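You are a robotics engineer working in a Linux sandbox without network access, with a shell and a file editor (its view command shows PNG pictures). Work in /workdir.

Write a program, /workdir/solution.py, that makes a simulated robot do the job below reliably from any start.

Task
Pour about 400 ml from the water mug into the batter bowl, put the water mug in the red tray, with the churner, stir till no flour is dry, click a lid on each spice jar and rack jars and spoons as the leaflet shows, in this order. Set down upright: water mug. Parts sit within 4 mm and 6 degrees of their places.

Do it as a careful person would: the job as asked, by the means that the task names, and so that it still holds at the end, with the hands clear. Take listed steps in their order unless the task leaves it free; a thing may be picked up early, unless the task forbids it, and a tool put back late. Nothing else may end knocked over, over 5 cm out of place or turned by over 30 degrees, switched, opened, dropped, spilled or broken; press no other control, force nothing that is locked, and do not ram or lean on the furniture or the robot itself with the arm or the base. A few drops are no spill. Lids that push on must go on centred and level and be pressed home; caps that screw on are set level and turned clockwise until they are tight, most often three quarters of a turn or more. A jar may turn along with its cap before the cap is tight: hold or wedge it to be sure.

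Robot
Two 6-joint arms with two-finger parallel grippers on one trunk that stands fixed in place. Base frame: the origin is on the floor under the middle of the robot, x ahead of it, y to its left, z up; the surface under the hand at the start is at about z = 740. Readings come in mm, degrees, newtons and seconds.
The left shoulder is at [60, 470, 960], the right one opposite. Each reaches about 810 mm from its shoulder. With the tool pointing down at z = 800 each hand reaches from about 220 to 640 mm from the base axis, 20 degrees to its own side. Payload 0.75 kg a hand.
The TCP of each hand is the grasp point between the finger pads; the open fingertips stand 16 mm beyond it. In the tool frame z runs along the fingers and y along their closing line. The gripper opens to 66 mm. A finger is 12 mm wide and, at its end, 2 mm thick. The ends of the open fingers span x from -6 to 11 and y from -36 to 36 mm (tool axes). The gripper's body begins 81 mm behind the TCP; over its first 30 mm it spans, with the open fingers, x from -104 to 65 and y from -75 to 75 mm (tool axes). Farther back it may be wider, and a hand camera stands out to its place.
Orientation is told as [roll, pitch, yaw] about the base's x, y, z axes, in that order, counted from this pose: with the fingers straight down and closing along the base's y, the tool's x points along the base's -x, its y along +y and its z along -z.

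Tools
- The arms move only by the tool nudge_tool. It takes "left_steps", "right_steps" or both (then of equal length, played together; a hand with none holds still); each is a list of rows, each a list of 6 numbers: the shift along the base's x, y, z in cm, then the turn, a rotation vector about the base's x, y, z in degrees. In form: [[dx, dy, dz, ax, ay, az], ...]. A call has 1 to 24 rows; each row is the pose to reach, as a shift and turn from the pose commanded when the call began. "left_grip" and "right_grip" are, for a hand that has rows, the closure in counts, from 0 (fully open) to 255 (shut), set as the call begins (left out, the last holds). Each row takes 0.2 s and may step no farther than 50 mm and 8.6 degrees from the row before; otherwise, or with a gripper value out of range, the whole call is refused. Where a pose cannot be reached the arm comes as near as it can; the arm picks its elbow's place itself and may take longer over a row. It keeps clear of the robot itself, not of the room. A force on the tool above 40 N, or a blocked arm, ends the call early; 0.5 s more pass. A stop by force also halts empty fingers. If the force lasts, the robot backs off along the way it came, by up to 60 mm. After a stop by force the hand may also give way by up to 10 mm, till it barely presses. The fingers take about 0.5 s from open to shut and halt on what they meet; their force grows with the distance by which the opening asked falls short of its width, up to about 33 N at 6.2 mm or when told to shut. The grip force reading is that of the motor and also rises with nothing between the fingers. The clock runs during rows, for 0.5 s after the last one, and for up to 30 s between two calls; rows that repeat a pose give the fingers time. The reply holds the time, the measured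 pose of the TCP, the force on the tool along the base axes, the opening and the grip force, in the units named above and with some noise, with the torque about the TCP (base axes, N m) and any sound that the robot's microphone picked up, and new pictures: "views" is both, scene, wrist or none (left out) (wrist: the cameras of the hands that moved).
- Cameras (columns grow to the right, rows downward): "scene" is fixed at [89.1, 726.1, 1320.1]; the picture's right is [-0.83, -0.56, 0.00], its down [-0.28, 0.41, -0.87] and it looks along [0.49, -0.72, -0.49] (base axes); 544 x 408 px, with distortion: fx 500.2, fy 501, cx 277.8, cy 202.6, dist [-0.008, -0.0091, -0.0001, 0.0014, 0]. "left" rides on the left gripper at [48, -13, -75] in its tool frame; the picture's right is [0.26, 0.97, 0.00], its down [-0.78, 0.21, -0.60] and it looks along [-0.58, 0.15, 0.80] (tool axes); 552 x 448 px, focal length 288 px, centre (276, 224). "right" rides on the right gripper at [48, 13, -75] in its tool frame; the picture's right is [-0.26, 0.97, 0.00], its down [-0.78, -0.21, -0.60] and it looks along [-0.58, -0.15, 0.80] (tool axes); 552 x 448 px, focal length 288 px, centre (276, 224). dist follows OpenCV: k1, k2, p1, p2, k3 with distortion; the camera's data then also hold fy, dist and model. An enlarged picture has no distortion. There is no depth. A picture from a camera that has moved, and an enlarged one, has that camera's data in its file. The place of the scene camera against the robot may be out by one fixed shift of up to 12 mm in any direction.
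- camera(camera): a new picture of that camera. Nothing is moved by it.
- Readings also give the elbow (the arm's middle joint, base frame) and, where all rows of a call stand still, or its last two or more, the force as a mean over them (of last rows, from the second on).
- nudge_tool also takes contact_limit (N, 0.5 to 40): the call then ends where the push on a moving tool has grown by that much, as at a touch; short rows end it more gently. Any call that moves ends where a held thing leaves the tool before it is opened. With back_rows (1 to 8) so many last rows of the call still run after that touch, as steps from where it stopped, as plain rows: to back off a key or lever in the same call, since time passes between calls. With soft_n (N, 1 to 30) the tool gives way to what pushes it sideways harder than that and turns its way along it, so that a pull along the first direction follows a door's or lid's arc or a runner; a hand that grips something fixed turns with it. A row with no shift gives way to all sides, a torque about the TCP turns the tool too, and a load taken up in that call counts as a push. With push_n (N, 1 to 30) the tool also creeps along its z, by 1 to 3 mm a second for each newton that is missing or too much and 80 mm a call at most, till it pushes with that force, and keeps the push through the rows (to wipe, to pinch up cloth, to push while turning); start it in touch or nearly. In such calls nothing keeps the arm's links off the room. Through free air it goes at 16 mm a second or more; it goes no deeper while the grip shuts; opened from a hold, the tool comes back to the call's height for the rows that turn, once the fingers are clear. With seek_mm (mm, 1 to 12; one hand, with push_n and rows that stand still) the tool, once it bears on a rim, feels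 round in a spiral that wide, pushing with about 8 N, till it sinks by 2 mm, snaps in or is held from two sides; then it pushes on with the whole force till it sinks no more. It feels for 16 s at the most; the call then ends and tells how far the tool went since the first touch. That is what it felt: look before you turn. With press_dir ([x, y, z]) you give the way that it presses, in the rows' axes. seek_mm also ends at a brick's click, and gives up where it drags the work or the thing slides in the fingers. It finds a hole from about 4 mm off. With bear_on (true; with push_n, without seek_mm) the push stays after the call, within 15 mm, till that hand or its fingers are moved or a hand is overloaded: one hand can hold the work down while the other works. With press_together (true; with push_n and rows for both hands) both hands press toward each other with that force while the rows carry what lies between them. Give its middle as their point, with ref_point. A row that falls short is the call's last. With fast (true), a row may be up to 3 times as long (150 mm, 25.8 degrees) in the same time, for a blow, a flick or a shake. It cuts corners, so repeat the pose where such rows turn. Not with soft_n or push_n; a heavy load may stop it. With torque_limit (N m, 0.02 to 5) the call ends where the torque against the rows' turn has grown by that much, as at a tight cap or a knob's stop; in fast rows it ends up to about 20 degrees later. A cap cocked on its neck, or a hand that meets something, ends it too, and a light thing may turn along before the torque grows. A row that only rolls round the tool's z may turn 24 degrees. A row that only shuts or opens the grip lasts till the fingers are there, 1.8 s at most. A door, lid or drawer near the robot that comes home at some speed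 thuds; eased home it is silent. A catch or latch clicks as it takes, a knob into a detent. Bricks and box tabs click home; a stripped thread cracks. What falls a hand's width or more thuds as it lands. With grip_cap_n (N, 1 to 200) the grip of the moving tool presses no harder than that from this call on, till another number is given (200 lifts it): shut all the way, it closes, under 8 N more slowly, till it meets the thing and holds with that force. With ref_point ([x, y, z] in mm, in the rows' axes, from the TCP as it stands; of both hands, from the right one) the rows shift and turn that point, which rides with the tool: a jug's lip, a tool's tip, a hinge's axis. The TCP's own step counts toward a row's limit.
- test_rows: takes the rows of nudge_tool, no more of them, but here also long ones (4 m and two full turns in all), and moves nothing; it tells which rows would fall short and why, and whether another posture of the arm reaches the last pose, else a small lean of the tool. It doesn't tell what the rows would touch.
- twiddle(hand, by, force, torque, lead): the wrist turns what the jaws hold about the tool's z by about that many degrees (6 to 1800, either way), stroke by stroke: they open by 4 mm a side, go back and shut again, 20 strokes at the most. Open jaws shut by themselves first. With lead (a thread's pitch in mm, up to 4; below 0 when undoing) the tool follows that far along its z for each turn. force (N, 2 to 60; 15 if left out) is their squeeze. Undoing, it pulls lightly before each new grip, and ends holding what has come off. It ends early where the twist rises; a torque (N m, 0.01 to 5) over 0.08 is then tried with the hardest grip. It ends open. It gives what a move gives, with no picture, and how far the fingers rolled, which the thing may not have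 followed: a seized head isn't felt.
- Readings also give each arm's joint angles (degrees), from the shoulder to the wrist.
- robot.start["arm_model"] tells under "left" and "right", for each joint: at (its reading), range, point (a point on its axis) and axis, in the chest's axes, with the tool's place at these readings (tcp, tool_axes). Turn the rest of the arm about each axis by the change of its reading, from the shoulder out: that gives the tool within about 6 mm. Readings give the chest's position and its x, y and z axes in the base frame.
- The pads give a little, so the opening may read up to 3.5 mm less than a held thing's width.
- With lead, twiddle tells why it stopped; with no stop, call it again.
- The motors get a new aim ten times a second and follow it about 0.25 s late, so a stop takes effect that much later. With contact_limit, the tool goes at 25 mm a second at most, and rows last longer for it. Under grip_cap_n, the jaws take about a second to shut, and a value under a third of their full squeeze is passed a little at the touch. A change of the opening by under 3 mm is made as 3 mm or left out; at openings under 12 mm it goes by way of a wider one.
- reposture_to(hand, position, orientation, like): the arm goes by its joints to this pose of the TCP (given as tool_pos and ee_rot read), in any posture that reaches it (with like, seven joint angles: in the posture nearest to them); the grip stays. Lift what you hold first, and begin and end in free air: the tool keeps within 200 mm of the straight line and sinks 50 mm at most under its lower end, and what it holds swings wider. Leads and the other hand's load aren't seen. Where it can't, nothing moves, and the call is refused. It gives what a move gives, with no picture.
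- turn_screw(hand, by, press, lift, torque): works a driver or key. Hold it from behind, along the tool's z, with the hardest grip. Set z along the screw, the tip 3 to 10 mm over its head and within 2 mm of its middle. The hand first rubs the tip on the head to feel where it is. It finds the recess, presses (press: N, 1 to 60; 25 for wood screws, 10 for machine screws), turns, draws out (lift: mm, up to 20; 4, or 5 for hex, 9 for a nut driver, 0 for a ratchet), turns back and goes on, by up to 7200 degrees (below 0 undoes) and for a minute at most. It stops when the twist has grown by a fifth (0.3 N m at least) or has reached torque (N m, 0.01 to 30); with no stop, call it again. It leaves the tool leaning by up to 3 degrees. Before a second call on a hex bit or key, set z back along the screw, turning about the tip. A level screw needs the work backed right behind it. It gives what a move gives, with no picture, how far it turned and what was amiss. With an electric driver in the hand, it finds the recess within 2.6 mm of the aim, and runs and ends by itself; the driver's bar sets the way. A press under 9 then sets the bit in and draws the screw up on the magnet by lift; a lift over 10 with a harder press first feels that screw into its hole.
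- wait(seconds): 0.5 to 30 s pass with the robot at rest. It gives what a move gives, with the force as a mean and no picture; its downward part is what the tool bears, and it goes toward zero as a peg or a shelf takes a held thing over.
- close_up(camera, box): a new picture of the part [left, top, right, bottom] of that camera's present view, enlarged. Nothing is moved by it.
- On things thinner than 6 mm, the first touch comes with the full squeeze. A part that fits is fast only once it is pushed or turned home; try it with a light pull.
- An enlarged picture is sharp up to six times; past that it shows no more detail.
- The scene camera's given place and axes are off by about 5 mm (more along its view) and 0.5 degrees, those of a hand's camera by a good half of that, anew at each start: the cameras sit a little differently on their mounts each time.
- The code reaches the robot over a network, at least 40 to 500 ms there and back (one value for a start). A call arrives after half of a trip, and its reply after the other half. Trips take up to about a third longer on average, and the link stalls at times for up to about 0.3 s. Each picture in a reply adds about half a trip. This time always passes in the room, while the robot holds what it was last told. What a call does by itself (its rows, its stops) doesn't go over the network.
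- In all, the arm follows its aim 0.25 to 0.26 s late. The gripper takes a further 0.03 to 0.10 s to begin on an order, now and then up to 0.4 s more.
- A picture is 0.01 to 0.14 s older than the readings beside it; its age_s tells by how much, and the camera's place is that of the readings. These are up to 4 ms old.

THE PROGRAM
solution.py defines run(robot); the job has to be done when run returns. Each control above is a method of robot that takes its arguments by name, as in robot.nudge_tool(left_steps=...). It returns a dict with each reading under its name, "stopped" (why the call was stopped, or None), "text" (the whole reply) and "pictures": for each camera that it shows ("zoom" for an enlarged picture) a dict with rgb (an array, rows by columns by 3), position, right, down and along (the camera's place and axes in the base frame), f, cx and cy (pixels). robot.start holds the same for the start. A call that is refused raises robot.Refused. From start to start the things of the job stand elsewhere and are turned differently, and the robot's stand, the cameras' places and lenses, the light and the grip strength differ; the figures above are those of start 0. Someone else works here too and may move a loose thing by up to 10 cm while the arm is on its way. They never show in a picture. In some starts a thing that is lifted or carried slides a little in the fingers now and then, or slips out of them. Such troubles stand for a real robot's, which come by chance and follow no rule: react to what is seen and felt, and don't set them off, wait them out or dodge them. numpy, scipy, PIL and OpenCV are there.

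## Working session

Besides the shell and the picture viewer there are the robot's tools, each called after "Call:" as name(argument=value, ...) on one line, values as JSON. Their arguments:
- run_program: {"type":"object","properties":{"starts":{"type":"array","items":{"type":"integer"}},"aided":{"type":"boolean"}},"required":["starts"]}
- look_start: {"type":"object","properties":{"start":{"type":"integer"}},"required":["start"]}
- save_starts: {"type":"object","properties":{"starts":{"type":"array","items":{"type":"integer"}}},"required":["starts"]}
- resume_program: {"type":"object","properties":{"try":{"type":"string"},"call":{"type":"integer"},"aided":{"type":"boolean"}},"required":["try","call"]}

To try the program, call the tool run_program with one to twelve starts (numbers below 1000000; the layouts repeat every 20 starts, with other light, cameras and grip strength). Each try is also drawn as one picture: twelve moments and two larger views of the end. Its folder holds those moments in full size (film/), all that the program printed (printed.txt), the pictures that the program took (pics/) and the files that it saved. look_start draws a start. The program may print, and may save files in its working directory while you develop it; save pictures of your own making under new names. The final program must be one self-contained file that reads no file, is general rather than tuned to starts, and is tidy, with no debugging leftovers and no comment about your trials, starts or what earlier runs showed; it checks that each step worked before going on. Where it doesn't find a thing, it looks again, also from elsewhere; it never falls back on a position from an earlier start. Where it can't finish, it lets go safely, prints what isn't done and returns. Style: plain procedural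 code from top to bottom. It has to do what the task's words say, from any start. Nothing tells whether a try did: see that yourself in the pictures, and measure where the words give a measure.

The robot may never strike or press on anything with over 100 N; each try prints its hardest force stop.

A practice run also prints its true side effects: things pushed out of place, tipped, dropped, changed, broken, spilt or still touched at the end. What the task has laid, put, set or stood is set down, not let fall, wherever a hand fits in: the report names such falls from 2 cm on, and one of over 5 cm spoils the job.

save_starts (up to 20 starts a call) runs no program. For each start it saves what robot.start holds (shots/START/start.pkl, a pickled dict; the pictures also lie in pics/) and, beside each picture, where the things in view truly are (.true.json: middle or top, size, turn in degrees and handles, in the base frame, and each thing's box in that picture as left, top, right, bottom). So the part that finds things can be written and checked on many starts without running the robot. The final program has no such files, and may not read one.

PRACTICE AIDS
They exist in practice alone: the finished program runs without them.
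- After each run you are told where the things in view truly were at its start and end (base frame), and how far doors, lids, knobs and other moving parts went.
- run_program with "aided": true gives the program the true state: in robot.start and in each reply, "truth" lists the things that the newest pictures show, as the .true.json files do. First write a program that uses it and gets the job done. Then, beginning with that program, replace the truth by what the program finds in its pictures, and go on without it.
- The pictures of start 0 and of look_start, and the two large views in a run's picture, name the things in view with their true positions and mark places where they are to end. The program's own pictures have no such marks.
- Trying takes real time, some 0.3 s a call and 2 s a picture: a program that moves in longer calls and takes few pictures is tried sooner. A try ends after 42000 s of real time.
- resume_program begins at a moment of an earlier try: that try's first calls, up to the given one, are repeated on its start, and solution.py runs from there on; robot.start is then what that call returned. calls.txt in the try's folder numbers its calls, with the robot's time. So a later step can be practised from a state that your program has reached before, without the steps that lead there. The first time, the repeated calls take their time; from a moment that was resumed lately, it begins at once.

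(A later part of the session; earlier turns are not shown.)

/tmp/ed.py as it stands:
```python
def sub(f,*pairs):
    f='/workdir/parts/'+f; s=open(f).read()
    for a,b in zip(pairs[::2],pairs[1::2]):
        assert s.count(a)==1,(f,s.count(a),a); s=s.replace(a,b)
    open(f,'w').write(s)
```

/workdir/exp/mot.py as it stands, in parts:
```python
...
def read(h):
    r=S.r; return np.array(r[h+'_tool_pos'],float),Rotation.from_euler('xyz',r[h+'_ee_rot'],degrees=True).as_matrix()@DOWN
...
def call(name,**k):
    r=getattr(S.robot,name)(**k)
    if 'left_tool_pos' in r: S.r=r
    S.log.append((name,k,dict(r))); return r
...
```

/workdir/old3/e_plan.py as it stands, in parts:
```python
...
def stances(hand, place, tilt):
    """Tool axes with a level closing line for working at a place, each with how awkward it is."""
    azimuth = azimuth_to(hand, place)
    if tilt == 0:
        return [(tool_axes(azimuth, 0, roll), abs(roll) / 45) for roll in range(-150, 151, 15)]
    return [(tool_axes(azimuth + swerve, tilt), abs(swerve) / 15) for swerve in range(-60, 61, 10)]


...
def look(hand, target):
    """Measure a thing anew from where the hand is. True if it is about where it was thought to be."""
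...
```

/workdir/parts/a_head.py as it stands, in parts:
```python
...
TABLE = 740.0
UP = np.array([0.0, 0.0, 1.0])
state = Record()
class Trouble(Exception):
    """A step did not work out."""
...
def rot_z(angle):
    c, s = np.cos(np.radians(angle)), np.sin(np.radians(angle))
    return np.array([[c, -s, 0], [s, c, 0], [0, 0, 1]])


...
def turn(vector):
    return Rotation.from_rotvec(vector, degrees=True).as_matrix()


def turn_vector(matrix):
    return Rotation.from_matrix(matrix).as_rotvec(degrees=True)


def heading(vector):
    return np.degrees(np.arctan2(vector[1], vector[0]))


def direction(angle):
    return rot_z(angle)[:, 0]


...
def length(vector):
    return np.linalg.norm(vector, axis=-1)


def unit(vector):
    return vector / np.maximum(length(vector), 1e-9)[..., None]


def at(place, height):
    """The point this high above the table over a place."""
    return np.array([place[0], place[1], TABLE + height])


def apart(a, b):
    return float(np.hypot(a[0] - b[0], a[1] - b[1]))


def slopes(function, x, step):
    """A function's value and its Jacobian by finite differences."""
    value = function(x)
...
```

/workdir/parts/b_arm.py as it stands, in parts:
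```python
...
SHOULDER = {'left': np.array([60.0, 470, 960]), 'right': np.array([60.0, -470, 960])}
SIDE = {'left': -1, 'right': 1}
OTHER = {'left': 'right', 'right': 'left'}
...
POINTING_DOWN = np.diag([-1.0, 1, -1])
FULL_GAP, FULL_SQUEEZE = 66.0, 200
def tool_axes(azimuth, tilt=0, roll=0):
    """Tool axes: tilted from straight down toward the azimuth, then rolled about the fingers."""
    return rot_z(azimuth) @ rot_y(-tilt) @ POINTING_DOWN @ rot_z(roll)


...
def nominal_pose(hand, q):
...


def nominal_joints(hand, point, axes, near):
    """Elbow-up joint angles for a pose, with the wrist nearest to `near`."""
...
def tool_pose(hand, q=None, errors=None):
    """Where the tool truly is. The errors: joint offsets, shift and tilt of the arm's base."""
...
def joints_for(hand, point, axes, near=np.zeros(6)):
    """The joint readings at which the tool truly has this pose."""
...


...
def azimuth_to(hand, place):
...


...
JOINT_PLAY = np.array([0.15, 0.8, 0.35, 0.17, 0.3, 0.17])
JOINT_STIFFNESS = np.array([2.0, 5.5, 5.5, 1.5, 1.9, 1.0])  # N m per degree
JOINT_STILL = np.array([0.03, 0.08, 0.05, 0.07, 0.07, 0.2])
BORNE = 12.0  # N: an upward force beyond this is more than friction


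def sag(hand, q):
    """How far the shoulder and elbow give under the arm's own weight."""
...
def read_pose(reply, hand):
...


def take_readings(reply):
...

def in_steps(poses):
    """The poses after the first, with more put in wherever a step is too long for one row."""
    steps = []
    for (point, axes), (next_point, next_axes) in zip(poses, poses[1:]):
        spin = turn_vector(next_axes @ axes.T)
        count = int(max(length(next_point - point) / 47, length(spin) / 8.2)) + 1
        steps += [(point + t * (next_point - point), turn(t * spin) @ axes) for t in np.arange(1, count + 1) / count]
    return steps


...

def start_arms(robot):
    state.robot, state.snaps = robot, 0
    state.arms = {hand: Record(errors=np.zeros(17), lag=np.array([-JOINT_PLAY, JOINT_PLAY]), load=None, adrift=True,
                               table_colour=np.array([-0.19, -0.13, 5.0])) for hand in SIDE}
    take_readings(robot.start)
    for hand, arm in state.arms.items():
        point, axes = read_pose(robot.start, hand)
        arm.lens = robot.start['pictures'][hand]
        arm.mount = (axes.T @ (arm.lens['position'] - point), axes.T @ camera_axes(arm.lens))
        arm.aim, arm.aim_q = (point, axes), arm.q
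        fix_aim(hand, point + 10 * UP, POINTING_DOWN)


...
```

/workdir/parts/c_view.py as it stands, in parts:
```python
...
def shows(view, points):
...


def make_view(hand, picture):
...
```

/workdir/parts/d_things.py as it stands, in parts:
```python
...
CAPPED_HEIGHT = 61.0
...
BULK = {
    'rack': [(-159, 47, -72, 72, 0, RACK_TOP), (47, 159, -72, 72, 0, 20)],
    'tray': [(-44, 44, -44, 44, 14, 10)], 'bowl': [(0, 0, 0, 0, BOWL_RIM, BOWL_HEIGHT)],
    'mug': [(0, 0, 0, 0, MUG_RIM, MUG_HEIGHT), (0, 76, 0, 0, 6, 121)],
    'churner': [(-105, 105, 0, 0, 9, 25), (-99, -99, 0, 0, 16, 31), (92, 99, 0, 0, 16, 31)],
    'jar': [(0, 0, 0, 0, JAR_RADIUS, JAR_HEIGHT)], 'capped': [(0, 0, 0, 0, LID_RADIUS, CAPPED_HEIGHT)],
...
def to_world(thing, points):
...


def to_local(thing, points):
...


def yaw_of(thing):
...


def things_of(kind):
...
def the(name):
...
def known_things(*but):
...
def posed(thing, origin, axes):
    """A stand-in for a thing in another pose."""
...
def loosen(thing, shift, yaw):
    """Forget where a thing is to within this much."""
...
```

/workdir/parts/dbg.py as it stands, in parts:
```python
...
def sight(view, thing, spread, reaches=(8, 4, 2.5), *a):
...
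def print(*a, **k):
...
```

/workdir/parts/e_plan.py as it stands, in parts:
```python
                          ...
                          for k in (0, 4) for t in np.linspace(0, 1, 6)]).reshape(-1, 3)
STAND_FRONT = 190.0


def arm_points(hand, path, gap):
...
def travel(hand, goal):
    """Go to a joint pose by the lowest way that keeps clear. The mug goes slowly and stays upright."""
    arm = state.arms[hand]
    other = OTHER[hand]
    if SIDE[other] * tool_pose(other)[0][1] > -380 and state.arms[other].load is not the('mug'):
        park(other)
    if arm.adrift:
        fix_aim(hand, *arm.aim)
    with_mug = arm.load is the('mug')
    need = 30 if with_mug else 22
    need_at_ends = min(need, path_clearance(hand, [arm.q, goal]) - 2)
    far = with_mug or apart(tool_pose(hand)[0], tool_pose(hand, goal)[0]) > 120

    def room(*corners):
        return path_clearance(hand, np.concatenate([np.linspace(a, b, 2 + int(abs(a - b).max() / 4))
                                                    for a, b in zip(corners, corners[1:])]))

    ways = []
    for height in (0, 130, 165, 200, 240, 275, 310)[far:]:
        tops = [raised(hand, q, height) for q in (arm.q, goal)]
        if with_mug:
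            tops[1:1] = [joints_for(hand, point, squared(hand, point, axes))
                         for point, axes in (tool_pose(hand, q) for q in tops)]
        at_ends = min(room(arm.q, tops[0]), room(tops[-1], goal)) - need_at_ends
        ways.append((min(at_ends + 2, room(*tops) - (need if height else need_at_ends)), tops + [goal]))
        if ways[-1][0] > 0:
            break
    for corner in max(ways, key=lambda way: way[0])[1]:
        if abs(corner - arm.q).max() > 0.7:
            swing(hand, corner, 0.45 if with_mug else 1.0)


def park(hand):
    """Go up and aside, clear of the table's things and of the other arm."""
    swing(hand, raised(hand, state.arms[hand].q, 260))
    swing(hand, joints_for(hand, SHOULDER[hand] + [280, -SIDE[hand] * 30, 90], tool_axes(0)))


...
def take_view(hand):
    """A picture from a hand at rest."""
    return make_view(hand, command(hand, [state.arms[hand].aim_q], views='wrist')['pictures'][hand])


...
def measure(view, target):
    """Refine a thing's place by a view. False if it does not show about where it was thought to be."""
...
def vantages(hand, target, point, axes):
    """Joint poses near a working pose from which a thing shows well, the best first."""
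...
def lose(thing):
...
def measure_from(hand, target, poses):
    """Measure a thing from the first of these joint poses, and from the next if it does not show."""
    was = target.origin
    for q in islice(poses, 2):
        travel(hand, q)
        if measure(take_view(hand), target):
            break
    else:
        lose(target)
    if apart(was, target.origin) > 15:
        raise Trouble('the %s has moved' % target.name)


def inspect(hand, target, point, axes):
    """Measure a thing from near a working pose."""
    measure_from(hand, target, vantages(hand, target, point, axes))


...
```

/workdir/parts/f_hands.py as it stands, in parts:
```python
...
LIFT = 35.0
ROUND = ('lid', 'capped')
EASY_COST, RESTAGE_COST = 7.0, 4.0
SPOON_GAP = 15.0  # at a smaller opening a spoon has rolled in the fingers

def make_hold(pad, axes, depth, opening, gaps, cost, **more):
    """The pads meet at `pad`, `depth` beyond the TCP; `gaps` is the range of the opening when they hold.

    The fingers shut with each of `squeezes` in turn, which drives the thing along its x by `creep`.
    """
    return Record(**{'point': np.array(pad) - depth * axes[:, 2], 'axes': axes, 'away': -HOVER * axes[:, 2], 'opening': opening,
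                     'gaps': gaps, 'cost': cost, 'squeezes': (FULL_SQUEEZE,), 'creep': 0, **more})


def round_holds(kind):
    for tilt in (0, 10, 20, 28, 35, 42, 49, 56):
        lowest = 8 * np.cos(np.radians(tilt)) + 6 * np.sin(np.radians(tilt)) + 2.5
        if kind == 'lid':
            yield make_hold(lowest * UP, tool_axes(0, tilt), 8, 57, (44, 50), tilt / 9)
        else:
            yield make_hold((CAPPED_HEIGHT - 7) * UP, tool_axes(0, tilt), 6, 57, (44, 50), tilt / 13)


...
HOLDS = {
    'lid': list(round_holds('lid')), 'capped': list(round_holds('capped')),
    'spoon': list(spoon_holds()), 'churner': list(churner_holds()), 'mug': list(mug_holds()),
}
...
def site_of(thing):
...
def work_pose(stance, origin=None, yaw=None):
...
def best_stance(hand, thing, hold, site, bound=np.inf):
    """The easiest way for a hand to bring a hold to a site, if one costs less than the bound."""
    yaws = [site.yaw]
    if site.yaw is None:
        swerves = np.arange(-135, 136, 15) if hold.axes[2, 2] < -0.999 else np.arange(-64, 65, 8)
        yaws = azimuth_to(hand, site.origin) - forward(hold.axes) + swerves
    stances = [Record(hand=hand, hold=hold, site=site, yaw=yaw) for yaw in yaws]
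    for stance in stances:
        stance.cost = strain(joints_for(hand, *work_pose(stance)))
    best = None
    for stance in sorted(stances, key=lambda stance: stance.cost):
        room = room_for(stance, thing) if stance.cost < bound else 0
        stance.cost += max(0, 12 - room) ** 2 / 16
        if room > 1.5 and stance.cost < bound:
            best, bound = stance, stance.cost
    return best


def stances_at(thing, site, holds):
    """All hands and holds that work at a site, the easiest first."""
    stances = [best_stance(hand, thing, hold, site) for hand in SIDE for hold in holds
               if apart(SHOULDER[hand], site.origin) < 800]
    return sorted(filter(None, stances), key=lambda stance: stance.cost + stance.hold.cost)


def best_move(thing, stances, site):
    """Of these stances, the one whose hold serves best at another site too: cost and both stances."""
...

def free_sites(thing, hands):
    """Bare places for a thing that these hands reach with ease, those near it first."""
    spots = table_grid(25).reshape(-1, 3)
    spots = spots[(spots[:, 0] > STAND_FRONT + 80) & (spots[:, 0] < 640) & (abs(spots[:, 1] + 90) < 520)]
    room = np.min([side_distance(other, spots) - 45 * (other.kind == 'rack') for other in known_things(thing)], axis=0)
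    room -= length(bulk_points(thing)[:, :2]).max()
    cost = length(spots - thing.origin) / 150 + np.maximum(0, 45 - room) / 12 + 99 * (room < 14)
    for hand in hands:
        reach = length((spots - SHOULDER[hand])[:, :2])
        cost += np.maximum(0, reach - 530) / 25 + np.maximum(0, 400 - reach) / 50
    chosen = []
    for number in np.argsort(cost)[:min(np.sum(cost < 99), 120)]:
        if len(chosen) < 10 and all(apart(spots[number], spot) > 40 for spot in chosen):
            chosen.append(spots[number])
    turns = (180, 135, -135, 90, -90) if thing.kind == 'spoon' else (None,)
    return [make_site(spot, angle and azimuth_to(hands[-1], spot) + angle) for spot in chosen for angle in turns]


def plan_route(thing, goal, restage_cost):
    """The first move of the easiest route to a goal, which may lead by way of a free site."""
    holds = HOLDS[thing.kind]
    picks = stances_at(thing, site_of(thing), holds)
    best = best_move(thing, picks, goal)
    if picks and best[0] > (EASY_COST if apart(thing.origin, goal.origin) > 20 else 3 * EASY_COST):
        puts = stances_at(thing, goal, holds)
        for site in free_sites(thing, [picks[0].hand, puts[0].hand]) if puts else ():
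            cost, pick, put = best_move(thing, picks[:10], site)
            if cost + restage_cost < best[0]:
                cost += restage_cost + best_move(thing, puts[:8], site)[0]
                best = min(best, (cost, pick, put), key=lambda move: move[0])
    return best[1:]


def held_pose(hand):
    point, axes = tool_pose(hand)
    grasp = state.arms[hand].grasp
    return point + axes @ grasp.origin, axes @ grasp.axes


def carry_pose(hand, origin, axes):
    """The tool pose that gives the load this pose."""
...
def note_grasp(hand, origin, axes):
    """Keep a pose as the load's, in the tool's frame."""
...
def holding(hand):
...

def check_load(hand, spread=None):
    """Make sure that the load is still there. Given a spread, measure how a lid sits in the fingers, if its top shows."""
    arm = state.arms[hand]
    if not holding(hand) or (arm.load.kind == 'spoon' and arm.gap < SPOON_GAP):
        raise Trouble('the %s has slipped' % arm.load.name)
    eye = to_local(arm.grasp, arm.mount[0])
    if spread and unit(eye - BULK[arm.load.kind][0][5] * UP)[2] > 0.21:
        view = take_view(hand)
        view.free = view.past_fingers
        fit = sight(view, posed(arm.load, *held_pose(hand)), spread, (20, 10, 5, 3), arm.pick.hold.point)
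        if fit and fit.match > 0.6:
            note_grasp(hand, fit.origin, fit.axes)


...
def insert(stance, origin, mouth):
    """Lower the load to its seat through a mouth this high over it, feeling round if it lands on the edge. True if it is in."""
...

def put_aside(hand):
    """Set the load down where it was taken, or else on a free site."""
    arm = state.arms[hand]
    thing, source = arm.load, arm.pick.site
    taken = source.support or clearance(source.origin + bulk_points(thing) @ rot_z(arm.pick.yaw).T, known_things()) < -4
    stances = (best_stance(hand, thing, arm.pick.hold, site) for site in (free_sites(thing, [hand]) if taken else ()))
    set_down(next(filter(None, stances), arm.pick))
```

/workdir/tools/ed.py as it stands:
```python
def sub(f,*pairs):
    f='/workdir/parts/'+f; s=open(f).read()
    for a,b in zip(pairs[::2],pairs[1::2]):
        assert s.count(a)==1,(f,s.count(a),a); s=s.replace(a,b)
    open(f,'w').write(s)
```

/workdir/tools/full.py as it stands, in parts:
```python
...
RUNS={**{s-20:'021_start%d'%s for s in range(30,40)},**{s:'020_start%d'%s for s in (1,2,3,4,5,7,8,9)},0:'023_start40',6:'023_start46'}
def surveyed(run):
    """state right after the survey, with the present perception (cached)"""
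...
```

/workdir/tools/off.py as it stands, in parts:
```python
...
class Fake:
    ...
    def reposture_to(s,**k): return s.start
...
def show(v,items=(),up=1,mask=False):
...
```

View /workdir/view/m.png

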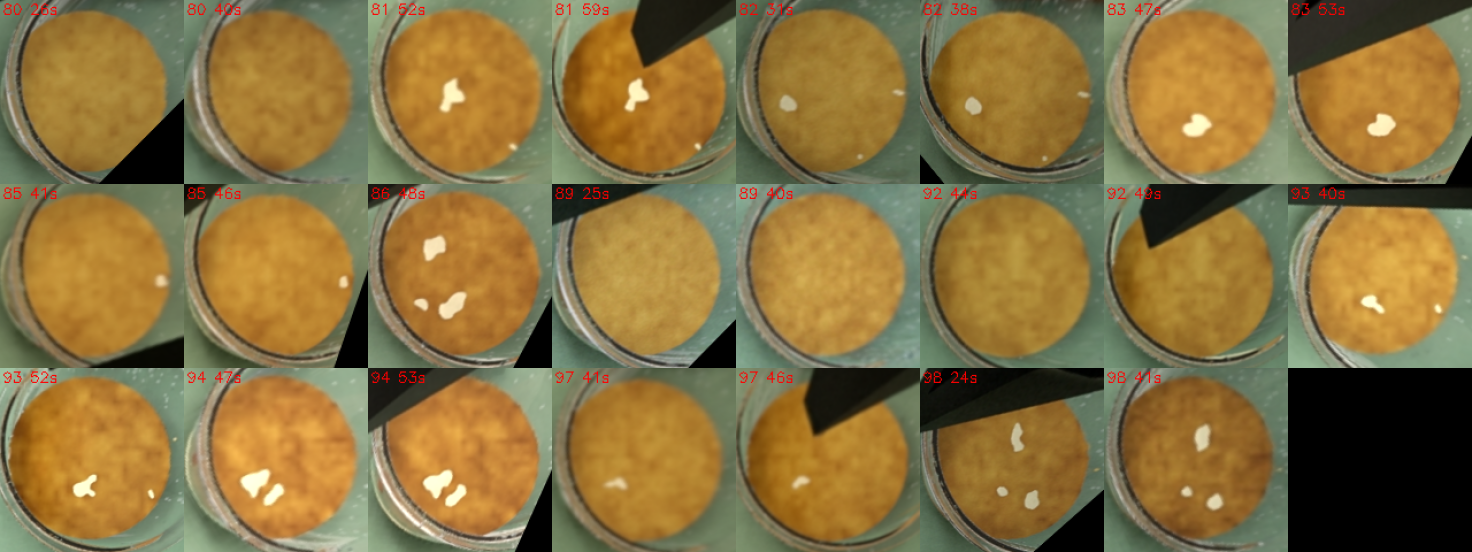

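```bash
cd /workdir; cat > /tmp/e1.py <<'EOF'
exec(open('/workdir/tools/ed.py').read())
f='/workdir/parts/b_arm.py'; s=open(f).read()
a=s.index('def in_steps(poses):'); b=s.index('def start_arms(robot):')
s=s[:a]+'''def rows_between(pose, other):
    """How many plain rows it takes at least from one tool pose to another."""
    angle = np.degrees(np.arccos(np.clip((np.sum(pose[1] * other[1]) - 1) / 2, -1, 1)))
    return max(length(other[0] - pose[0]) / ROW_SHIFT, angle / ROW_TURN)


def in_steps(poses, longest):
    """The poses after the first, with more put in wherever a step is longer than so many plain rows."""
    steps = []
    for pose, (point, axes) in zip(poses, poses[1:]):
        count = int(rows_between(pose, (point, axes)) / longest) + 1
        steps += [(pose[0] + t * (point - pose[0]), turn(t * turn_vector(axes @ pose[1].T)) @ pose[1])
                  for t in np.arange(1, count) / count] + [(point, axes)]
    return steps


def command(hand, aims, fast=False, picture=False):
    """Send joint aims as rows, along with any order for the fingers."""
    arm = state.arms[hand]
    finish(OTHER[hand])
    poses = in_steps([arm.aim] + [nominal_pose(hand, q) for q in aims], 2.8 if fast else 1)
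    for first in range(0, len(poses), 24):
        (point, axes), part, options, arm.order = arm.aim, poses[first:first + 24], arm.order, {}
        options[hand + '_steps'] = [np.r_[(p - point) / 10, turn_vector(r @ axes.T)].tolist() for p, r in part]
        if fast:
            options['fast'] = True
        if picture and part[-1] is poses[-1]:
            options['views'] = 'wrist'
        try:
            reply = take_readings(state.robot.nudge_tool(**options))
        except state.robot.Refused as refusal:
            arm.asked = None
            raise Trouble('a move of the %s arm was refused: %s' % (hand, refusal))
        arm.aim = read_pose(reply, hand) if reply['stopped'] else part[-1]
        arm.aim_q = nominal_joints(hand, *arm.aim, arm.q)
        arm.adrift = arm.adrift or bool(reply['stopped']) or 'out of reach' in reply['text']
        if reply['stopped']:
            arm.asked = None
            break
    return reply


def fix_aim(hand, point, axes):
    """Rows count from the last commanded pose, which a stop leaves unsure: command a known one."""
    arm = state.arms[hand]
    angles = Rotation.from_matrix(axes @ POINTING_DOWN).as_euler('xyz', degrees=True)
    try:
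        take_readings(state.robot.reposture_to(hand=hand, position=point.tolist(), orientation=angles.tolist(),
                                               like=np.insert(arm.q, 2, 0).tolist()))
    except state.robot.Refused:
        return
    arm.aim, arm.aim_q = (point, axes), nominal_joints(hand, point, axes, arm.q)
    arm.lag, arm.adrift = np.array([-JOINT_PLAY, JOINT_PLAY]), False


def follow(hand, path, in_touch=False, since=None, fast=False, picture=False):
    """Run through joint readings, one a row, leading each joint by the lag it shows in its direction of travel.

    That direction is judged from the present readings, or from `since` where a move is made in steps.
    """
    arm = state.arms[hand]
    finish(hand)
    for first in range(0, len(path), 23):
        start = anchor = arm.q if since is None else since
        aim, sense, aims = arm.aim_q, np.zeros(6), []
        for q in path[first:first + 23]:
            moves = abs(q - anchor) > JOINT_STILL
            sense = np.where(moves, np.sign(q - anchor), sense)
            anchor = np.where(moves, q, anchor)
            lead = np.where(sense > 0, arm.lag[1], arm.lag[0]) - sag(hand, q)
            aim = np.where(sense != 0, q + lead, aim)
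            aims.append(aim)
        reply = command(hand, aims + [aim], fast, picture and first + 23 >= len(path))
        if reply['stopped']:
            raise Trouble('the %s arm was stopped: %s' % (hand, reply['stopped']))
        if not in_touch and not arm.borne:
            miss = np.clip(q - arm.q, -0.8, 0.8) * (sense != 0)
            weight = np.where(abs(q - start) > 1, 0.5, 0.7)
            arm.lag += weight * miss * np.array([np.where(sense < 0, 1, 0.4), np.where(sense > 0, 1, 0.4)])
            play = np.clip((arm.lag[1] - arm.lag[0]) / 2, 0.6 * JOINT_PLAY, 1.6 * JOINT_PLAY)
            arm.lag = arm.lag.mean(0) + [-play, play]
    return reply


def carries(hand, kind):
    load = state.arms[hand].load
    return bool(load) and load.kind == kind


def pause(hand, rows):
    """Let the queued way stand still for so many rows."""
    arm = state.arms[hand]
    finish(OTHER[hand])
    arm.way = arm.way or [(0, arm.q, 0)]
    arm.way.append((arm.way[-1][0] + rows, arm.q, 0))


def queue(hand, path, speed):
    """Add joint readings to the way that an arm goes with its next call. Till then it counts as being at their end.

    The speed is in plain rows' lengths a row. The mug goes slowly and comes to rest after each piece.
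    """
    arm = state.arms[hand]
    speed = min(speed, MUG_SPEED) if carries(hand, 'mug') else speed
    pause(hand, 0)
    for q in path:
        arm.way.append((arm.way[-1][0] + rows_between(nominal_pose(hand, arm.q), nominal_pose(hand, q)) / speed, q, speed))
        arm.q = q
    if carries(hand, 'mug'):
        finish(hand)


def finish(hand, picture=False):
    """Go the queued way in one go, easing in and out. Gives the reply, with a picture if asked."""
    arm = state.arms[hand]
    if not arm.way:
        return command(hand, [arm.aim_q], picture=picture) if picture else None
    (times, corners, speeds), arm.way = map(np.array, zip(*arm.way)), []
    ramp = [0.2] * 5 if carries(hand, 'mug') else [0.7, 0.3]
    marks = np.r_[np.linspace(0, times[-1], 2 + int(times[-1] - 0.2))[1:], [times[-1]] * (len(ramp) - 1)]
    marks = np.convolve(marks, ramp)[:len(marks)]
    arm.q = corners[0]
    return follow(hand, np.array([np.interp(marks, times, column) for column in corners.T]).T, fast=speeds.max() > 1, picture=picture)


def swing(hand, goal, speed=STEADY):
    """Queue a move that is even in joint space."""
    queue(hand, np.linspace(state.arms[hand].q, goal, 7)[1:], speed)


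def joint_path(hand, poses, near):
    """Joint readings for a run of tool poses, each next to the one before."""
    path = [near]
    for point, axes in poses:
        path.append(joints_for(hand, point, axes, path[-1]))
    return path[1:]


def slide(hand, point, axes, speed=STEADY):
    """Queue a move of the tool along a straight line, unless that would flip the wrist."""
    start, start_axes = tool_pose(hand)
    spin = turn_vector(axes @ start_axes.T)
    path = joint_path(hand, [(start + t * (point - start), turn(t * spin) @ start_axes) for t in (0.25, 0.5, 0.75, 1)],
                      state.arms[hand].q)
    if abs(path[-1][3]) > 100:
        swing(hand, joints_for(hand, point, axes), speed)
    else:
        queue(hand, path, speed)


def step_to(hand, point, axes, in_touch=False, since=None):
    follow(hand, [joints_for(hand, point, axes, state.arms[hand].q)], in_touch, since)


def settle(hand, point, axes, across, height, offset=np.zeros(3), way=UP):
    """Correct until a point of the tool, given by its offset, is where this pose puts it.

    The miss is judged in height and across a line that rises along `way`. Sticky joints get more leeway.
    A tool that touches something just short of the pose stays a little higher.
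    """
    arm = state.arms[hand]
    finish(hand)
    for leeway in (1, 1.15, 1.4, 1.7, 2, 2.3, 2.6):
        now, now_axes = tool_pose(hand)
        miss = now + now_axes @ offset - point - axes @ offset
        if arm.borne and miss[2] > 7:
            arm.adrift = True
            raise Trouble('something is under the %s hand' % hand)
        if arm.borne and miss[2] > -2:
            point = point + (max(miss[2], 0) + 1.2) * way
        elif length(miss - miss[2] * way) < leeway * across and abs(miss[2]) < leeway * height:
            break
        step_to(hand, point, axes)
    return point


def set_gap(hand, gap, squeeze=FULL_SQUEEZE):
    """Order an opening of the fingers. They move as the next call begins."""
    arm = state.arms[hand]
    if arm.asked != (gap, squeeze):
        finish(OTHER[hand])
        finish(hand)
        arm.asked, arm.gap = (gap, squeeze), gap
        arm.order = {hand + '_grip': int(round(255 * (1 - np.clip(gap / FULL_GAP, 0, 1)))), 'grip_cap_n': squeeze}


def stand_still(hand, rows=1):
    """Give the fingers and the joints time to come to rest."""
    finish(hand)
    command(hand, [state.arms[hand].aim_q] * rows)


def bear_down(hand, point, axes, force):
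    """Push straight down with the tool in touch at this pose, by aiming each joint beyond it, and ease off again."""
    arm = state.arms[hand]
    finish(hand)
    q = joints_for(hand, point, axes, arm.q)
    levers = slopes(lambda q: nominal_pose(hand, q)[0], q, 0.01)[1]
    give = np.degrees(levers.T @ (-force * UP)) / 1000 / JOINT_STIFFNESS
    rest, play = q - sag(hand, q) + arm.lag.mean(0), (arm.lag[1] - arm.lag[0]) / 2
    command(hand, [rest + t * give + np.clip(3 * t * give, -play, play) for t in (0.2, 0.6, 1, 1, 1, 0.1)])


'''+s[b:]
open(f,'w').write(s)
sub('b_arm.py','BORNE = 12.0  # N: an upward force beyond this is more than friction\n','''BORNE = 12.0  # N: an upward force beyond this is more than friction
ROW_SHIFT, ROW_TURN = 47.0, 8.2  # the length of a plain row
MUG_SPEED, GENTLE, STEADY, BRISK = 0.3, 0.45, 0.8, 1.5
''','''load=None, adrift=True,
                               table_colour''','''load=None, adrift=True,
                               way=[], order={}, asked=None, table_colour''')

sub('e_plan.py','''    """Go to a joint pose by the lowest way that keeps clear. The mug goes slowly and stays upright."""
    arm = state.arms[hand]
    other = OTHER[hand]
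    if SIDE[other] * tool_pose(other)[0][1] > -380 and state.arms[other].load is not the('mug'):
        park(other)
    if arm.adrift:
        fix_aim(hand, *arm.aim)
    with_mug = arm.load is the('mug')
''','''    """Queue the lowest way to a joint pose that keeps clear. The mug stays upright.

    The other arm makes way first, unless one of the two watches the other at the bowl.
    """
    arm, other, with_mug = state.arms[hand], OTHER[hand], carries(hand, 'mug')
    at_bowl = carries(other, 'mug') or carries(other, 'churner') or carries(hand, 'churner')
    if SIDE[other] * tool_pose(other)[0][1] > -380 and not at_bowl:
        park(other)
    finish(other)
    if arm.adrift:
        finish(hand)
        fix_aim(hand, *arm.aim)
''','(0, 130, 165, 200, 240, 275, 310)[far:]','(0, 105, 130, 165, 200, 240, 275, 310)[far:]',
'''    for corner in max(ways, key=lambda way: way[0])[1]:
        if abs(corner - arm.q).max() > 0.7:
            swing(hand, corner, 0.45 if with_mug else 1.0)
''','''    corners = max(ways, key=lambda way: way[0])[1]
    for number, corner in enumerate(corners):
        if abs(corner - arm.q).max() > 0.7:
            pause(hand, CORNER_PAUSE if number and arm.way else 0)
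            swing(hand, corner, BRISK if 0 < number < len(corners) - 1 else STEADY)
''','STAND_FRONT = 190.0\n','STAND_FRONT = 190.0\nCORNER_PAUSE = 0.5  # rows, in which the trailing arm catches up\n',
'''    swing(hand, joints_for(hand, SHOULDER[hand] + [280, -SIDE[hand] * 30, 90], tool_axes(0)))
''','''    swing(hand, joints_for(hand, SHOULDER[hand] + [280, -SIDE[hand] * 30, 90], tool_axes(0)), BRISK)
''','''    """A picture from a hand at rest."""
    return make_view(hand, command(hand, [state.arms[hand].aim_q], views='wrist')['pictures'][hand])''',
'''    """A picture from a hand, at the end of its queued way."""
    return make_view(hand, finish(hand, picture=True)['pictures'][hand])''',
'''    """Measure a thing from the first of these joint poses, and from the next if it does not show."""
    was = target.origin
    for q in islice(poses, 2):
        travel(hand, q)
        if measure(take_view(hand), target):
            break
    else:
        lose(target)
    if apart(was, target.origin) > 15:
        raise Trouble('the %s has moved' % target.name)
''','''    """Measure a thing from the first of these joint poses, and from the next if it does not show. Gives the view."""
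    was = target.origin
    for q in islice(poses, 2):
        travel(hand, q)
        view = take_view(hand)
        if measure(view, target):
            break
    else:
        lose(target)
    if apart(was, target.origin) > 15:
        raise Trouble('the %s has moved' % target.name)
    return view
''','    measure_from(hand, target, vantages(hand, target, point, axes))','    return measure_from(hand, target, vantages(hand, target, point, axes))')

f='/workdir/parts/f_hands.py'; s=open(f).read()
a=s.index('def check_load(hand, spread=None):'); b=s.index('def put_aside(hand):')
s=s[:a]+'''def check_load(hand):
    """Make sure that the load is still there."""
    arm = state.arms[hand]
    finish(hand)
    if not holding(hand) or (arm.load.kind == 'spoon' and arm.gap < SPOON_GAP):
        raise Trouble('the %s has slipped' % arm.load.name)


def measure_load(view, spread):
    """Measure how a lid sits in the fingers, if its top shows."""
    arm = state.arms[view.hand]
    check_load(view.hand)
    if unit(to_local(arm.grasp, arm.mount[0]) - BULK[arm.load.kind][0][5] * UP)[2] > 0.21:
        view.free = view.past_fingers
        fit = sight(view, posed(arm.load, *held_pose(view.hand)), spread, (20, 10, 5, 3), arm.pick.hold.point)
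        if fit and fit.match > 0.6:
            note_grasp(view.hand, fit.origin, fit.axes)


def grip(thing, stance):
    """Look at a thing, go to it and shut the fingers on it. From steeply above, a round thing needs only the close look."""
    hand, hold, arm = stance.hand, stance.hold, state.arms[stance.hand]
    steep = thing.kind in ROUND and hold.axes[2, 2] < -0.93

    def pose(share):
        yaw = stance.yaw if thing.kind in ROUND else yaw_of(thing)
        point, axes = work_pose(stance, thing.origin, yaw)
        return point + share * rot_z(yaw) @ hold.away, axes

    if steep or arm.gap < hold.opening - 5:
        set_gap(hand, hold.opening)
    if not steep:
        inspect(hand, thing, *pose(0))
        set_gap(hand, hold.opening)
    travel(hand, joints_for(hand, *pose(1)))
    slide(hand, *pose(0.45))
    view = take_view(hand)
    if steep:
        seen = measure(view, thing)
    else:
        fit = sight(view, thing, (4, 4, 1, 0, 0, 3), (12, 6, 3))
        seen = not fit or fit.shown < 0.4 or fit.match > 0.35
    if not seen:
        lose(thing)
    slide(hand, *pose(0), GENTLE)
    point = settle(hand, *pose(0), *hold.leeway)
    if thing.kind not in ROUND:
        stand_still(hand, 2)  # the joints may creep on
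        settle(hand, point, pose(0)[1], 1.3, 1.8)
    for squeeze in hold.squeezes:
        set_gap(hand, 0, squeeze)
        stand_still(hand, 1 if thing.kind in ROUND else 3)
    arm.pick = stance
    if not holding(hand) or (thing.kind == 'spoon' and arm.gap < SPOON_GAP):
        release(hand, hold.opening)
        slide(hand, *pose(1))
        lose(thing)
    if thing.kind in ROUND:
        thing.axes = rot_z(stance.yaw)
    stance.site, stance.yaw = site_of(thing), yaw_of(thing)
    arm.load, thing.status = thing, 'held'
    point, axes = tool_pose(hand)
    off_centre = (point + 6 * axes[:, 2] - pose(0)[0] - 6 * pose(0)[1][:, 2]) @ axes[:, 1]
    pushed = 0 if thing.kind == 'mug' else off_centre * axes[:, 1]
    note_grasp(hand, to_world(thing, (hold.creep, 0, 0)) + pushed, thing.axes)


def pick_up(thing, stance):
    grip(thing, stance)
    point, axes = tool_pose(stance.hand)
    slide(stance.hand, point + LIFT * UP, axes, STEADY if thing.kind in ROUND else GENTLE)


def fetch(thing, goal):
    """Take a thing so that it can go to a goal, setting it down on the way if need be. Gives the stance there."""
    for restage_cost in (RESTAGE_COST, 3 * RESTAGE_COST, np.inf):
        pick, put = plan_route(thing, goal, restage_cost)
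        if not pick:
            raise Trouble('no hand can bring the %s to its place' % thing.name)
        pick_up(thing, pick)
        if put.site is goal:
            return put
        set_down(put)


def hover(stance, origin):
    """Bring the load to a place from above."""
    hand, axes = stance.hand, rot_z(stance.yaw)
    travel(hand, joints_for(hand, *carry_pose(hand, origin + 22 * UP, axes)))
    slide(hand, *carry_pose(hand, origin, axes), GENTLE)
    check_load(hand)


def centre(stance, origin, across, way=UP):
    hand = stance.hand
    settle(hand, *carry_pose(hand, origin, rot_z(stance.yaw)), across, 2.2, state.arms[hand].grasp.origin, way)


def sticking(hand, place):
    """How far a hand that is lowered in free air may stay above its aim."""
    return 2.5 + (apart(place, SHOULDER[hand]) / 380) ** 2


def lower(stance, origin, heights):
    """Step the load down through these heights over a place till something bears it. Gives its height then."""
    hand, since = stance.hand, state.arms[stance.hand].q
    for height in heights:
        step_to(hand, *carry_pose(hand, origin + height * UP, rot_z(stance.yaw)), True, since)
        reached = held_pose(hand)[0][2] - origin[2]
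        if reached > height + sticking(hand, origin):
            break
    return reached


def shoulder_way(hand, place):
    """How a place moves for each mm that the shoulder alone raises it."""
    return UP + (SHOULDER[hand][2] - place[2]) / apart(place, SHOULDER[hand]) * direction(azimuth_to(hand, place))


def probe(stance, mouth):
    """Try if the load passes a mouth. Only the shoulder moves, so the load does not skid if it lands on the edge."""
    hand, arm = stance.hand, state.arms[stance.hand]
    shoulder = np.eye(6)[1]
    rest = arm.q - sag(hand, arm.q) + np.where(shoulder, arm.lag[1], arm.lag.mean(0))
    level = mouth[2] - 4
    drop = held_pose(hand)[0][2] - level
    for beyond in np.arange(2, sticking(hand, mouth) + 1.5, 2.5):
        goal = rest + shoulder * np.degrees((drop + beyond) / apart(mouth, SHOULDER[hand]))
        command(hand, [(arm.aim_q + goal) / 2, goal, goal])
        if held_pose(hand)[0][2] < level:
            return True
    return False


def entries(stance, mouth, across):
    """Feel round with the load at a mouth. Yields each place at which it passes."""
    way = shoulder_way(stance.hand, mouth)
    hover(stance, mouth - UP + 7.5 * way)
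    for radius, angle in ((0, 0), (2, 180), (2, 0), (2, 240), (2, 120), (2, 300), (2, 60), (3.8, 180), (3.8, 0)):
        aim = mouth + radius * direction(stance.yaw + angle)
        centre(stance, aim - UP + 7.5 * way, across, way)
        if probe(stance, aim):
            yield aim


def release(hand, gap):
    set_gap(hand, gap)
    pause(hand, RELEASE_PAUSE)


def let_go(stance):
    """Open the fingers and back away. The load stays at the height of the stance's site."""
    hand, arm = stance.hand, state.arms[stance.hand]
    thing, (origin, axes) = arm.load, held_pose(hand)
    thing.origin, thing.axes = at(origin, stance.site.origin[2] - TABLE), rot_z(heading(axes[:, 0]))
    thing.support, thing.status, arm.load = stance.site.support, 'known', None
    loosen(thing, 3, 5)
    if thing.kind == 'mug':
        set_gap(hand, arm.gap + 6)
        stand_still(hand, 4)
    release(hand, stance.hold.opening)
    point, axes = tool_pose(hand)
    slide(hand, point + (0.5 if thing.kind in ROUND else 0.8) * rot_z(stance.yaw) @ stance.hold.away, axes)


def set_down(stance):
    """Stand the load on the table, the tray or the floor of a slot."""
    origin = aim = stance.site.origin
    in_slot = stance.site.support is the('rack')
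    hover(stance, origin + 13 * UP)
    for _ in range(3):
        centre(stance, aim + 13 * UP, 1.0 if stance.site.support else 3.0)
        height = lower(stance, aim, (7, 3, -0.5))
        miss = (held_pose(stance.hand)[0] - origin) * [1, 1, 0]
        if height < 6 and length(miss) < (1.8 if in_slot else 4 if stance.site.support else 8):
            break
        aim = aim - 0.6 * miss
    let_go(stance)


'''+s[b:]
a=s.index('def plan_route(thing, goal, restage_cost):'); b=s.index('def held_pose(hand):')
s=s[:a]+'''def direct_move(thing, hand, goal, bound):
    """The easiest way for a hand to take a thing straight to a goal, if one costs less than the bound: cost and both stances."""
    best = (bound, None, None)
    for hold in HOLDS[thing.kind]:
        put = best_stance(hand, thing, hold, goal, best[0] - hold.cost)
        pick = put and best_stance(hand, thing, hold, site_of(thing), best[0] - hold.cost - put.cost)
        if pick:
            best = (hold.cost + put.cost + pick.cost, pick, put)
    return best


def plan_route(thing, goal, restage_cost):
    """The first move of the easiest route to a goal, which may lead by way of a free site. The right hand comes first."""
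    best = direct_move(thing, 'right', goal, np.inf)
    by_left = direct_move(thing, 'left', goal, best[0] - LEFT_COST)
    best = by_left if by_left[1] else best
    if best[0] > (EASY_COST if apart(thing.origin, goal.origin) > 20 else 3 * EASY_COST):
        picks, puts = (stances_at(thing, site, HOLDS[thing.kind]) for site in (site_of(thing), goal))
        for site in free_sites(thing, [picks[0].hand, puts[0].hand]) if picks and puts else ():
            cost, pick, put = best_move(thing, picks[:10], site)
            if cost + restage_cost < best[0]:
                cost += restage_cost + best_move(thing, puts[:8], site)[0]
                best = min(best, (cost, pick, put), key=lambda move: move[0])
    return best[1:]


'''+s[b:]
open(f,'w').write(s)
sub('f_hands.py',"ROUND = ('lid', 'capped')\nEASY_COST, RESTAGE_COST = 7.0, 4.0\n","RELEASE_PAUSE = 1.5  # rows\nROUND = ('lid', 'jar', 'capped')\nEASY_COST, RESTAGE_COST, LEFT_COST = 7.0, 4.0, 3.0\n",
'''    The fingers shut with each of `squeezes` in turn, which drives the thing along its x by `creep`.
''','''    The tool may miss its pose by `leeway`, across and in height. The fingers shut with each
    of `squeezes` in turn, which drives the thing along its x by `creep`.
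''',"'squeezes': (FULL_SQUEEZE,), 'creep': 0, **more})","'leeway': (1.2, 1.5), 'squeezes': (FULL_SQUEEZE,), 'creep': 0, **more})",
'''8, 57, (44, 50), tilt / 9)
        else:
            yield make_hold((CAPPED_HEIGHT - 7) * UP, tool_axes(0, tilt), 6, 57, (44, 50), tilt / 13)
''','''8, 57, (44, 50), tilt / 9, leeway=(2.2, 2.0))
        elif kind == 'jar':
            yield make_hold(38 * UP, tool_axes(0, tilt), 6, 53, (37, 44), tilt / 13, leeway=(1.4, 2.5))
        else:
            yield make_hold((CAPPED_HEIGHT - 7) * UP, tool_axes(0, tilt), 6, 56, (44, 50), tilt / 13, leeway=(1.5, 2.5))
''',"    'lid': list(round_holds('lid')), 'capped': list(round_holds('capped')),\n","    **{kind: list(round_holds(kind)) for kind in ROUND},\n",
'''    yaws = [site.yaw]
    if site.yaw is None:''','''    if bound <= 0 or apart(SHOULDER[hand], site.origin) > 800:
        return None
    yaws = [site.yaw]
    if site.yaw is None:''','''for hand in SIDE for hold in holds
               if apart(SHOULDER[hand], site.origin) < 800]''','for hand in SIDE for hold in holds]',
'''def free_sites(thing, hands):
    """Bare places for a thing that these hands reach with ease, those near it first."""''','''def free_sites(thing, hands, reserved=(), count=10):
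    """Bare places for a thing that these hands reach with ease, off the reserved points, those near it first."""''',
'''for other in known_things(thing)], axis=0)
''','''for other in known_things(thing)]
                  + [length((spots - point)[:, :2]) - 30 for point in reserved], axis=0)
''','[:min(np.sum(cost < 99), 120)]','[:min(np.sum(cost < 99), 12 * count)]','len(chosen) < 10 and','len(chosen) < count and')
EOF
python /tmp/e1.py && echo ok
cat > /tmp/bw.py <<'EOF'
exec(open('/workdir/tools/full.py').read())
for L in sorted(RUNS):
    surveyed(RUNS[L]); b=the('bowl').origin; R=SHOULDER['right']
    print(L,'bowl',b[:2].round(),'rR %d rL %d'%(apart(b,R),apart(b,SHOULDER['left'])),'ch',the('churner').origin[:2].round(),'tray',the('tray').origin[:2].round(),'J',[int(apart(t.origin,R)) for t in things_of('jar')],'L',sorted(int(apart(t.origin,R)) for t in things_of('lid')))
EOF
python /tmp/bw.py | tr -d '.' | tr -s ' '
```

```text
ok
0 bowl [645 95] rR 813 rL 694 ch [461 143] tray [740 277] J [558, 384, 517, 577, 430, 370] L [313, 439, 480, 629, 650, 788]
1 bowl [580 60] rR 742 rL 662 ch [449 107] tray [624 245] J [474, 556, 471, 386, 601, 296] L [369, 381, 446, 494, 522, 551]
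2 bowl [632 58] rR 778 rL 705 ch [460 106] tray [650 253] J [561, 688, 381, 547, 692, 807] L [225, 485, 488, 503, 595, 625]
3 bowl [638 200] rR 884 rL 637 ch [408 244] tray [761 378] J [585, 728, 598, 573, 544, 716] L [292, 347, 426, 438, 552, 639]
4 bowl [558 105] rR 760 rL 617 ch [409 143] tray [675 323] J [465, 394, 392, 541, 308, 511] L [274, 323, 394, 422, 581, 590]
5 bowl [605 55] rR 756 rL 685 ch [366 122] tray [715 270] J [555, 284, 547, 527, 484, 456] L [343, 355, 362, 442, 454, 470]
6 bowl [668 148] rR 866 rL 687 ch [441 162] tray [681 333] J [293, 650, 499, 558, 434, 707] L [330, 414, 423, 505, 532, 584]
7 bowl [605 102] rR 790 rL 657 ch [385 135] tray [698 308] J [450, 544, 466, 555, 482, 568] L [238, 347, 352, 380, 422, 511]
8 bowl [570 100] rR 764 rL 630 ch [393 160] tray [716 304] J [476, 703, 703, 591, 366, 502] L [216, 311, 326, 433, 486, 573]
9 bowl [582 118] rR 786 rL 630 ch [399 197] tray [728 326] J [294, 635, 316, 515, 443, 537] L [342, 399, 439, 498, 571, 576]
10 bowl [550 50] rR 714 rL 645 ch [371 120] tray [672 260] J [481, 574, 342, 499, 440, 578] L [219, 331, 355, 379, 442, 461]
11 bowl [612 198] rR 866 rL 616 ch [397 263] tray [644 377] J [568, 713, 622, 491, 451, 629] L [317, 415, 456, 505, 599, 796]
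12 bowl [575 152] rR 807 rL 605 ch [404 196] tray [624 381] J [316, 483, 476, 633, 611, 583] L [252, 413, 421, 430, 481, 746]
13 bowl [575 125] rR 786 rL 619 ch [412 123] tray [681 317] J [274, 606, 270, 568, 424, 358] L [452, 500, 521, 524, 525, 540]
14 bowl [645 70] rR 796 rL 708 ch [392 149] tray [725 303] J [448, 695, 440, 339, 423, 619] L [258, 350, 380, 446, 527, 556]
15 bowl [608 208] rR 871 rL 607 ch [436 272] tray [679 403] J [238, 496, 449, 598, 503, 599] L [372, 376, 435, 444, 660, 904]
16 bowl [570 12] rR 702 rL 685 ch [374 89] tray [726 189] J [361, 551, 456, 498, 249, 375] L [227, 350, 378, 429, 436, 438]
17 bowl [588 98] rR 774 rL 645 ch [448 138] tray [687 291] J [398, 639, 371, 498, 700, 603] L [248, 319, 347, 470, 478, 863]
18 bowl [592 100] rR 780 rL 648 ch [448 151] tray [656 315] J [409, 554, 458, 523, 420, 469] L [272, 308, 387, 467, 493, 580]
19 bowl [585 105] rR 778 rL 639 ch [428 187] tray [746 324] J [318, 430, 298, 579, 517, 718] L [405, 473, 494, 524, 559, 656]
```

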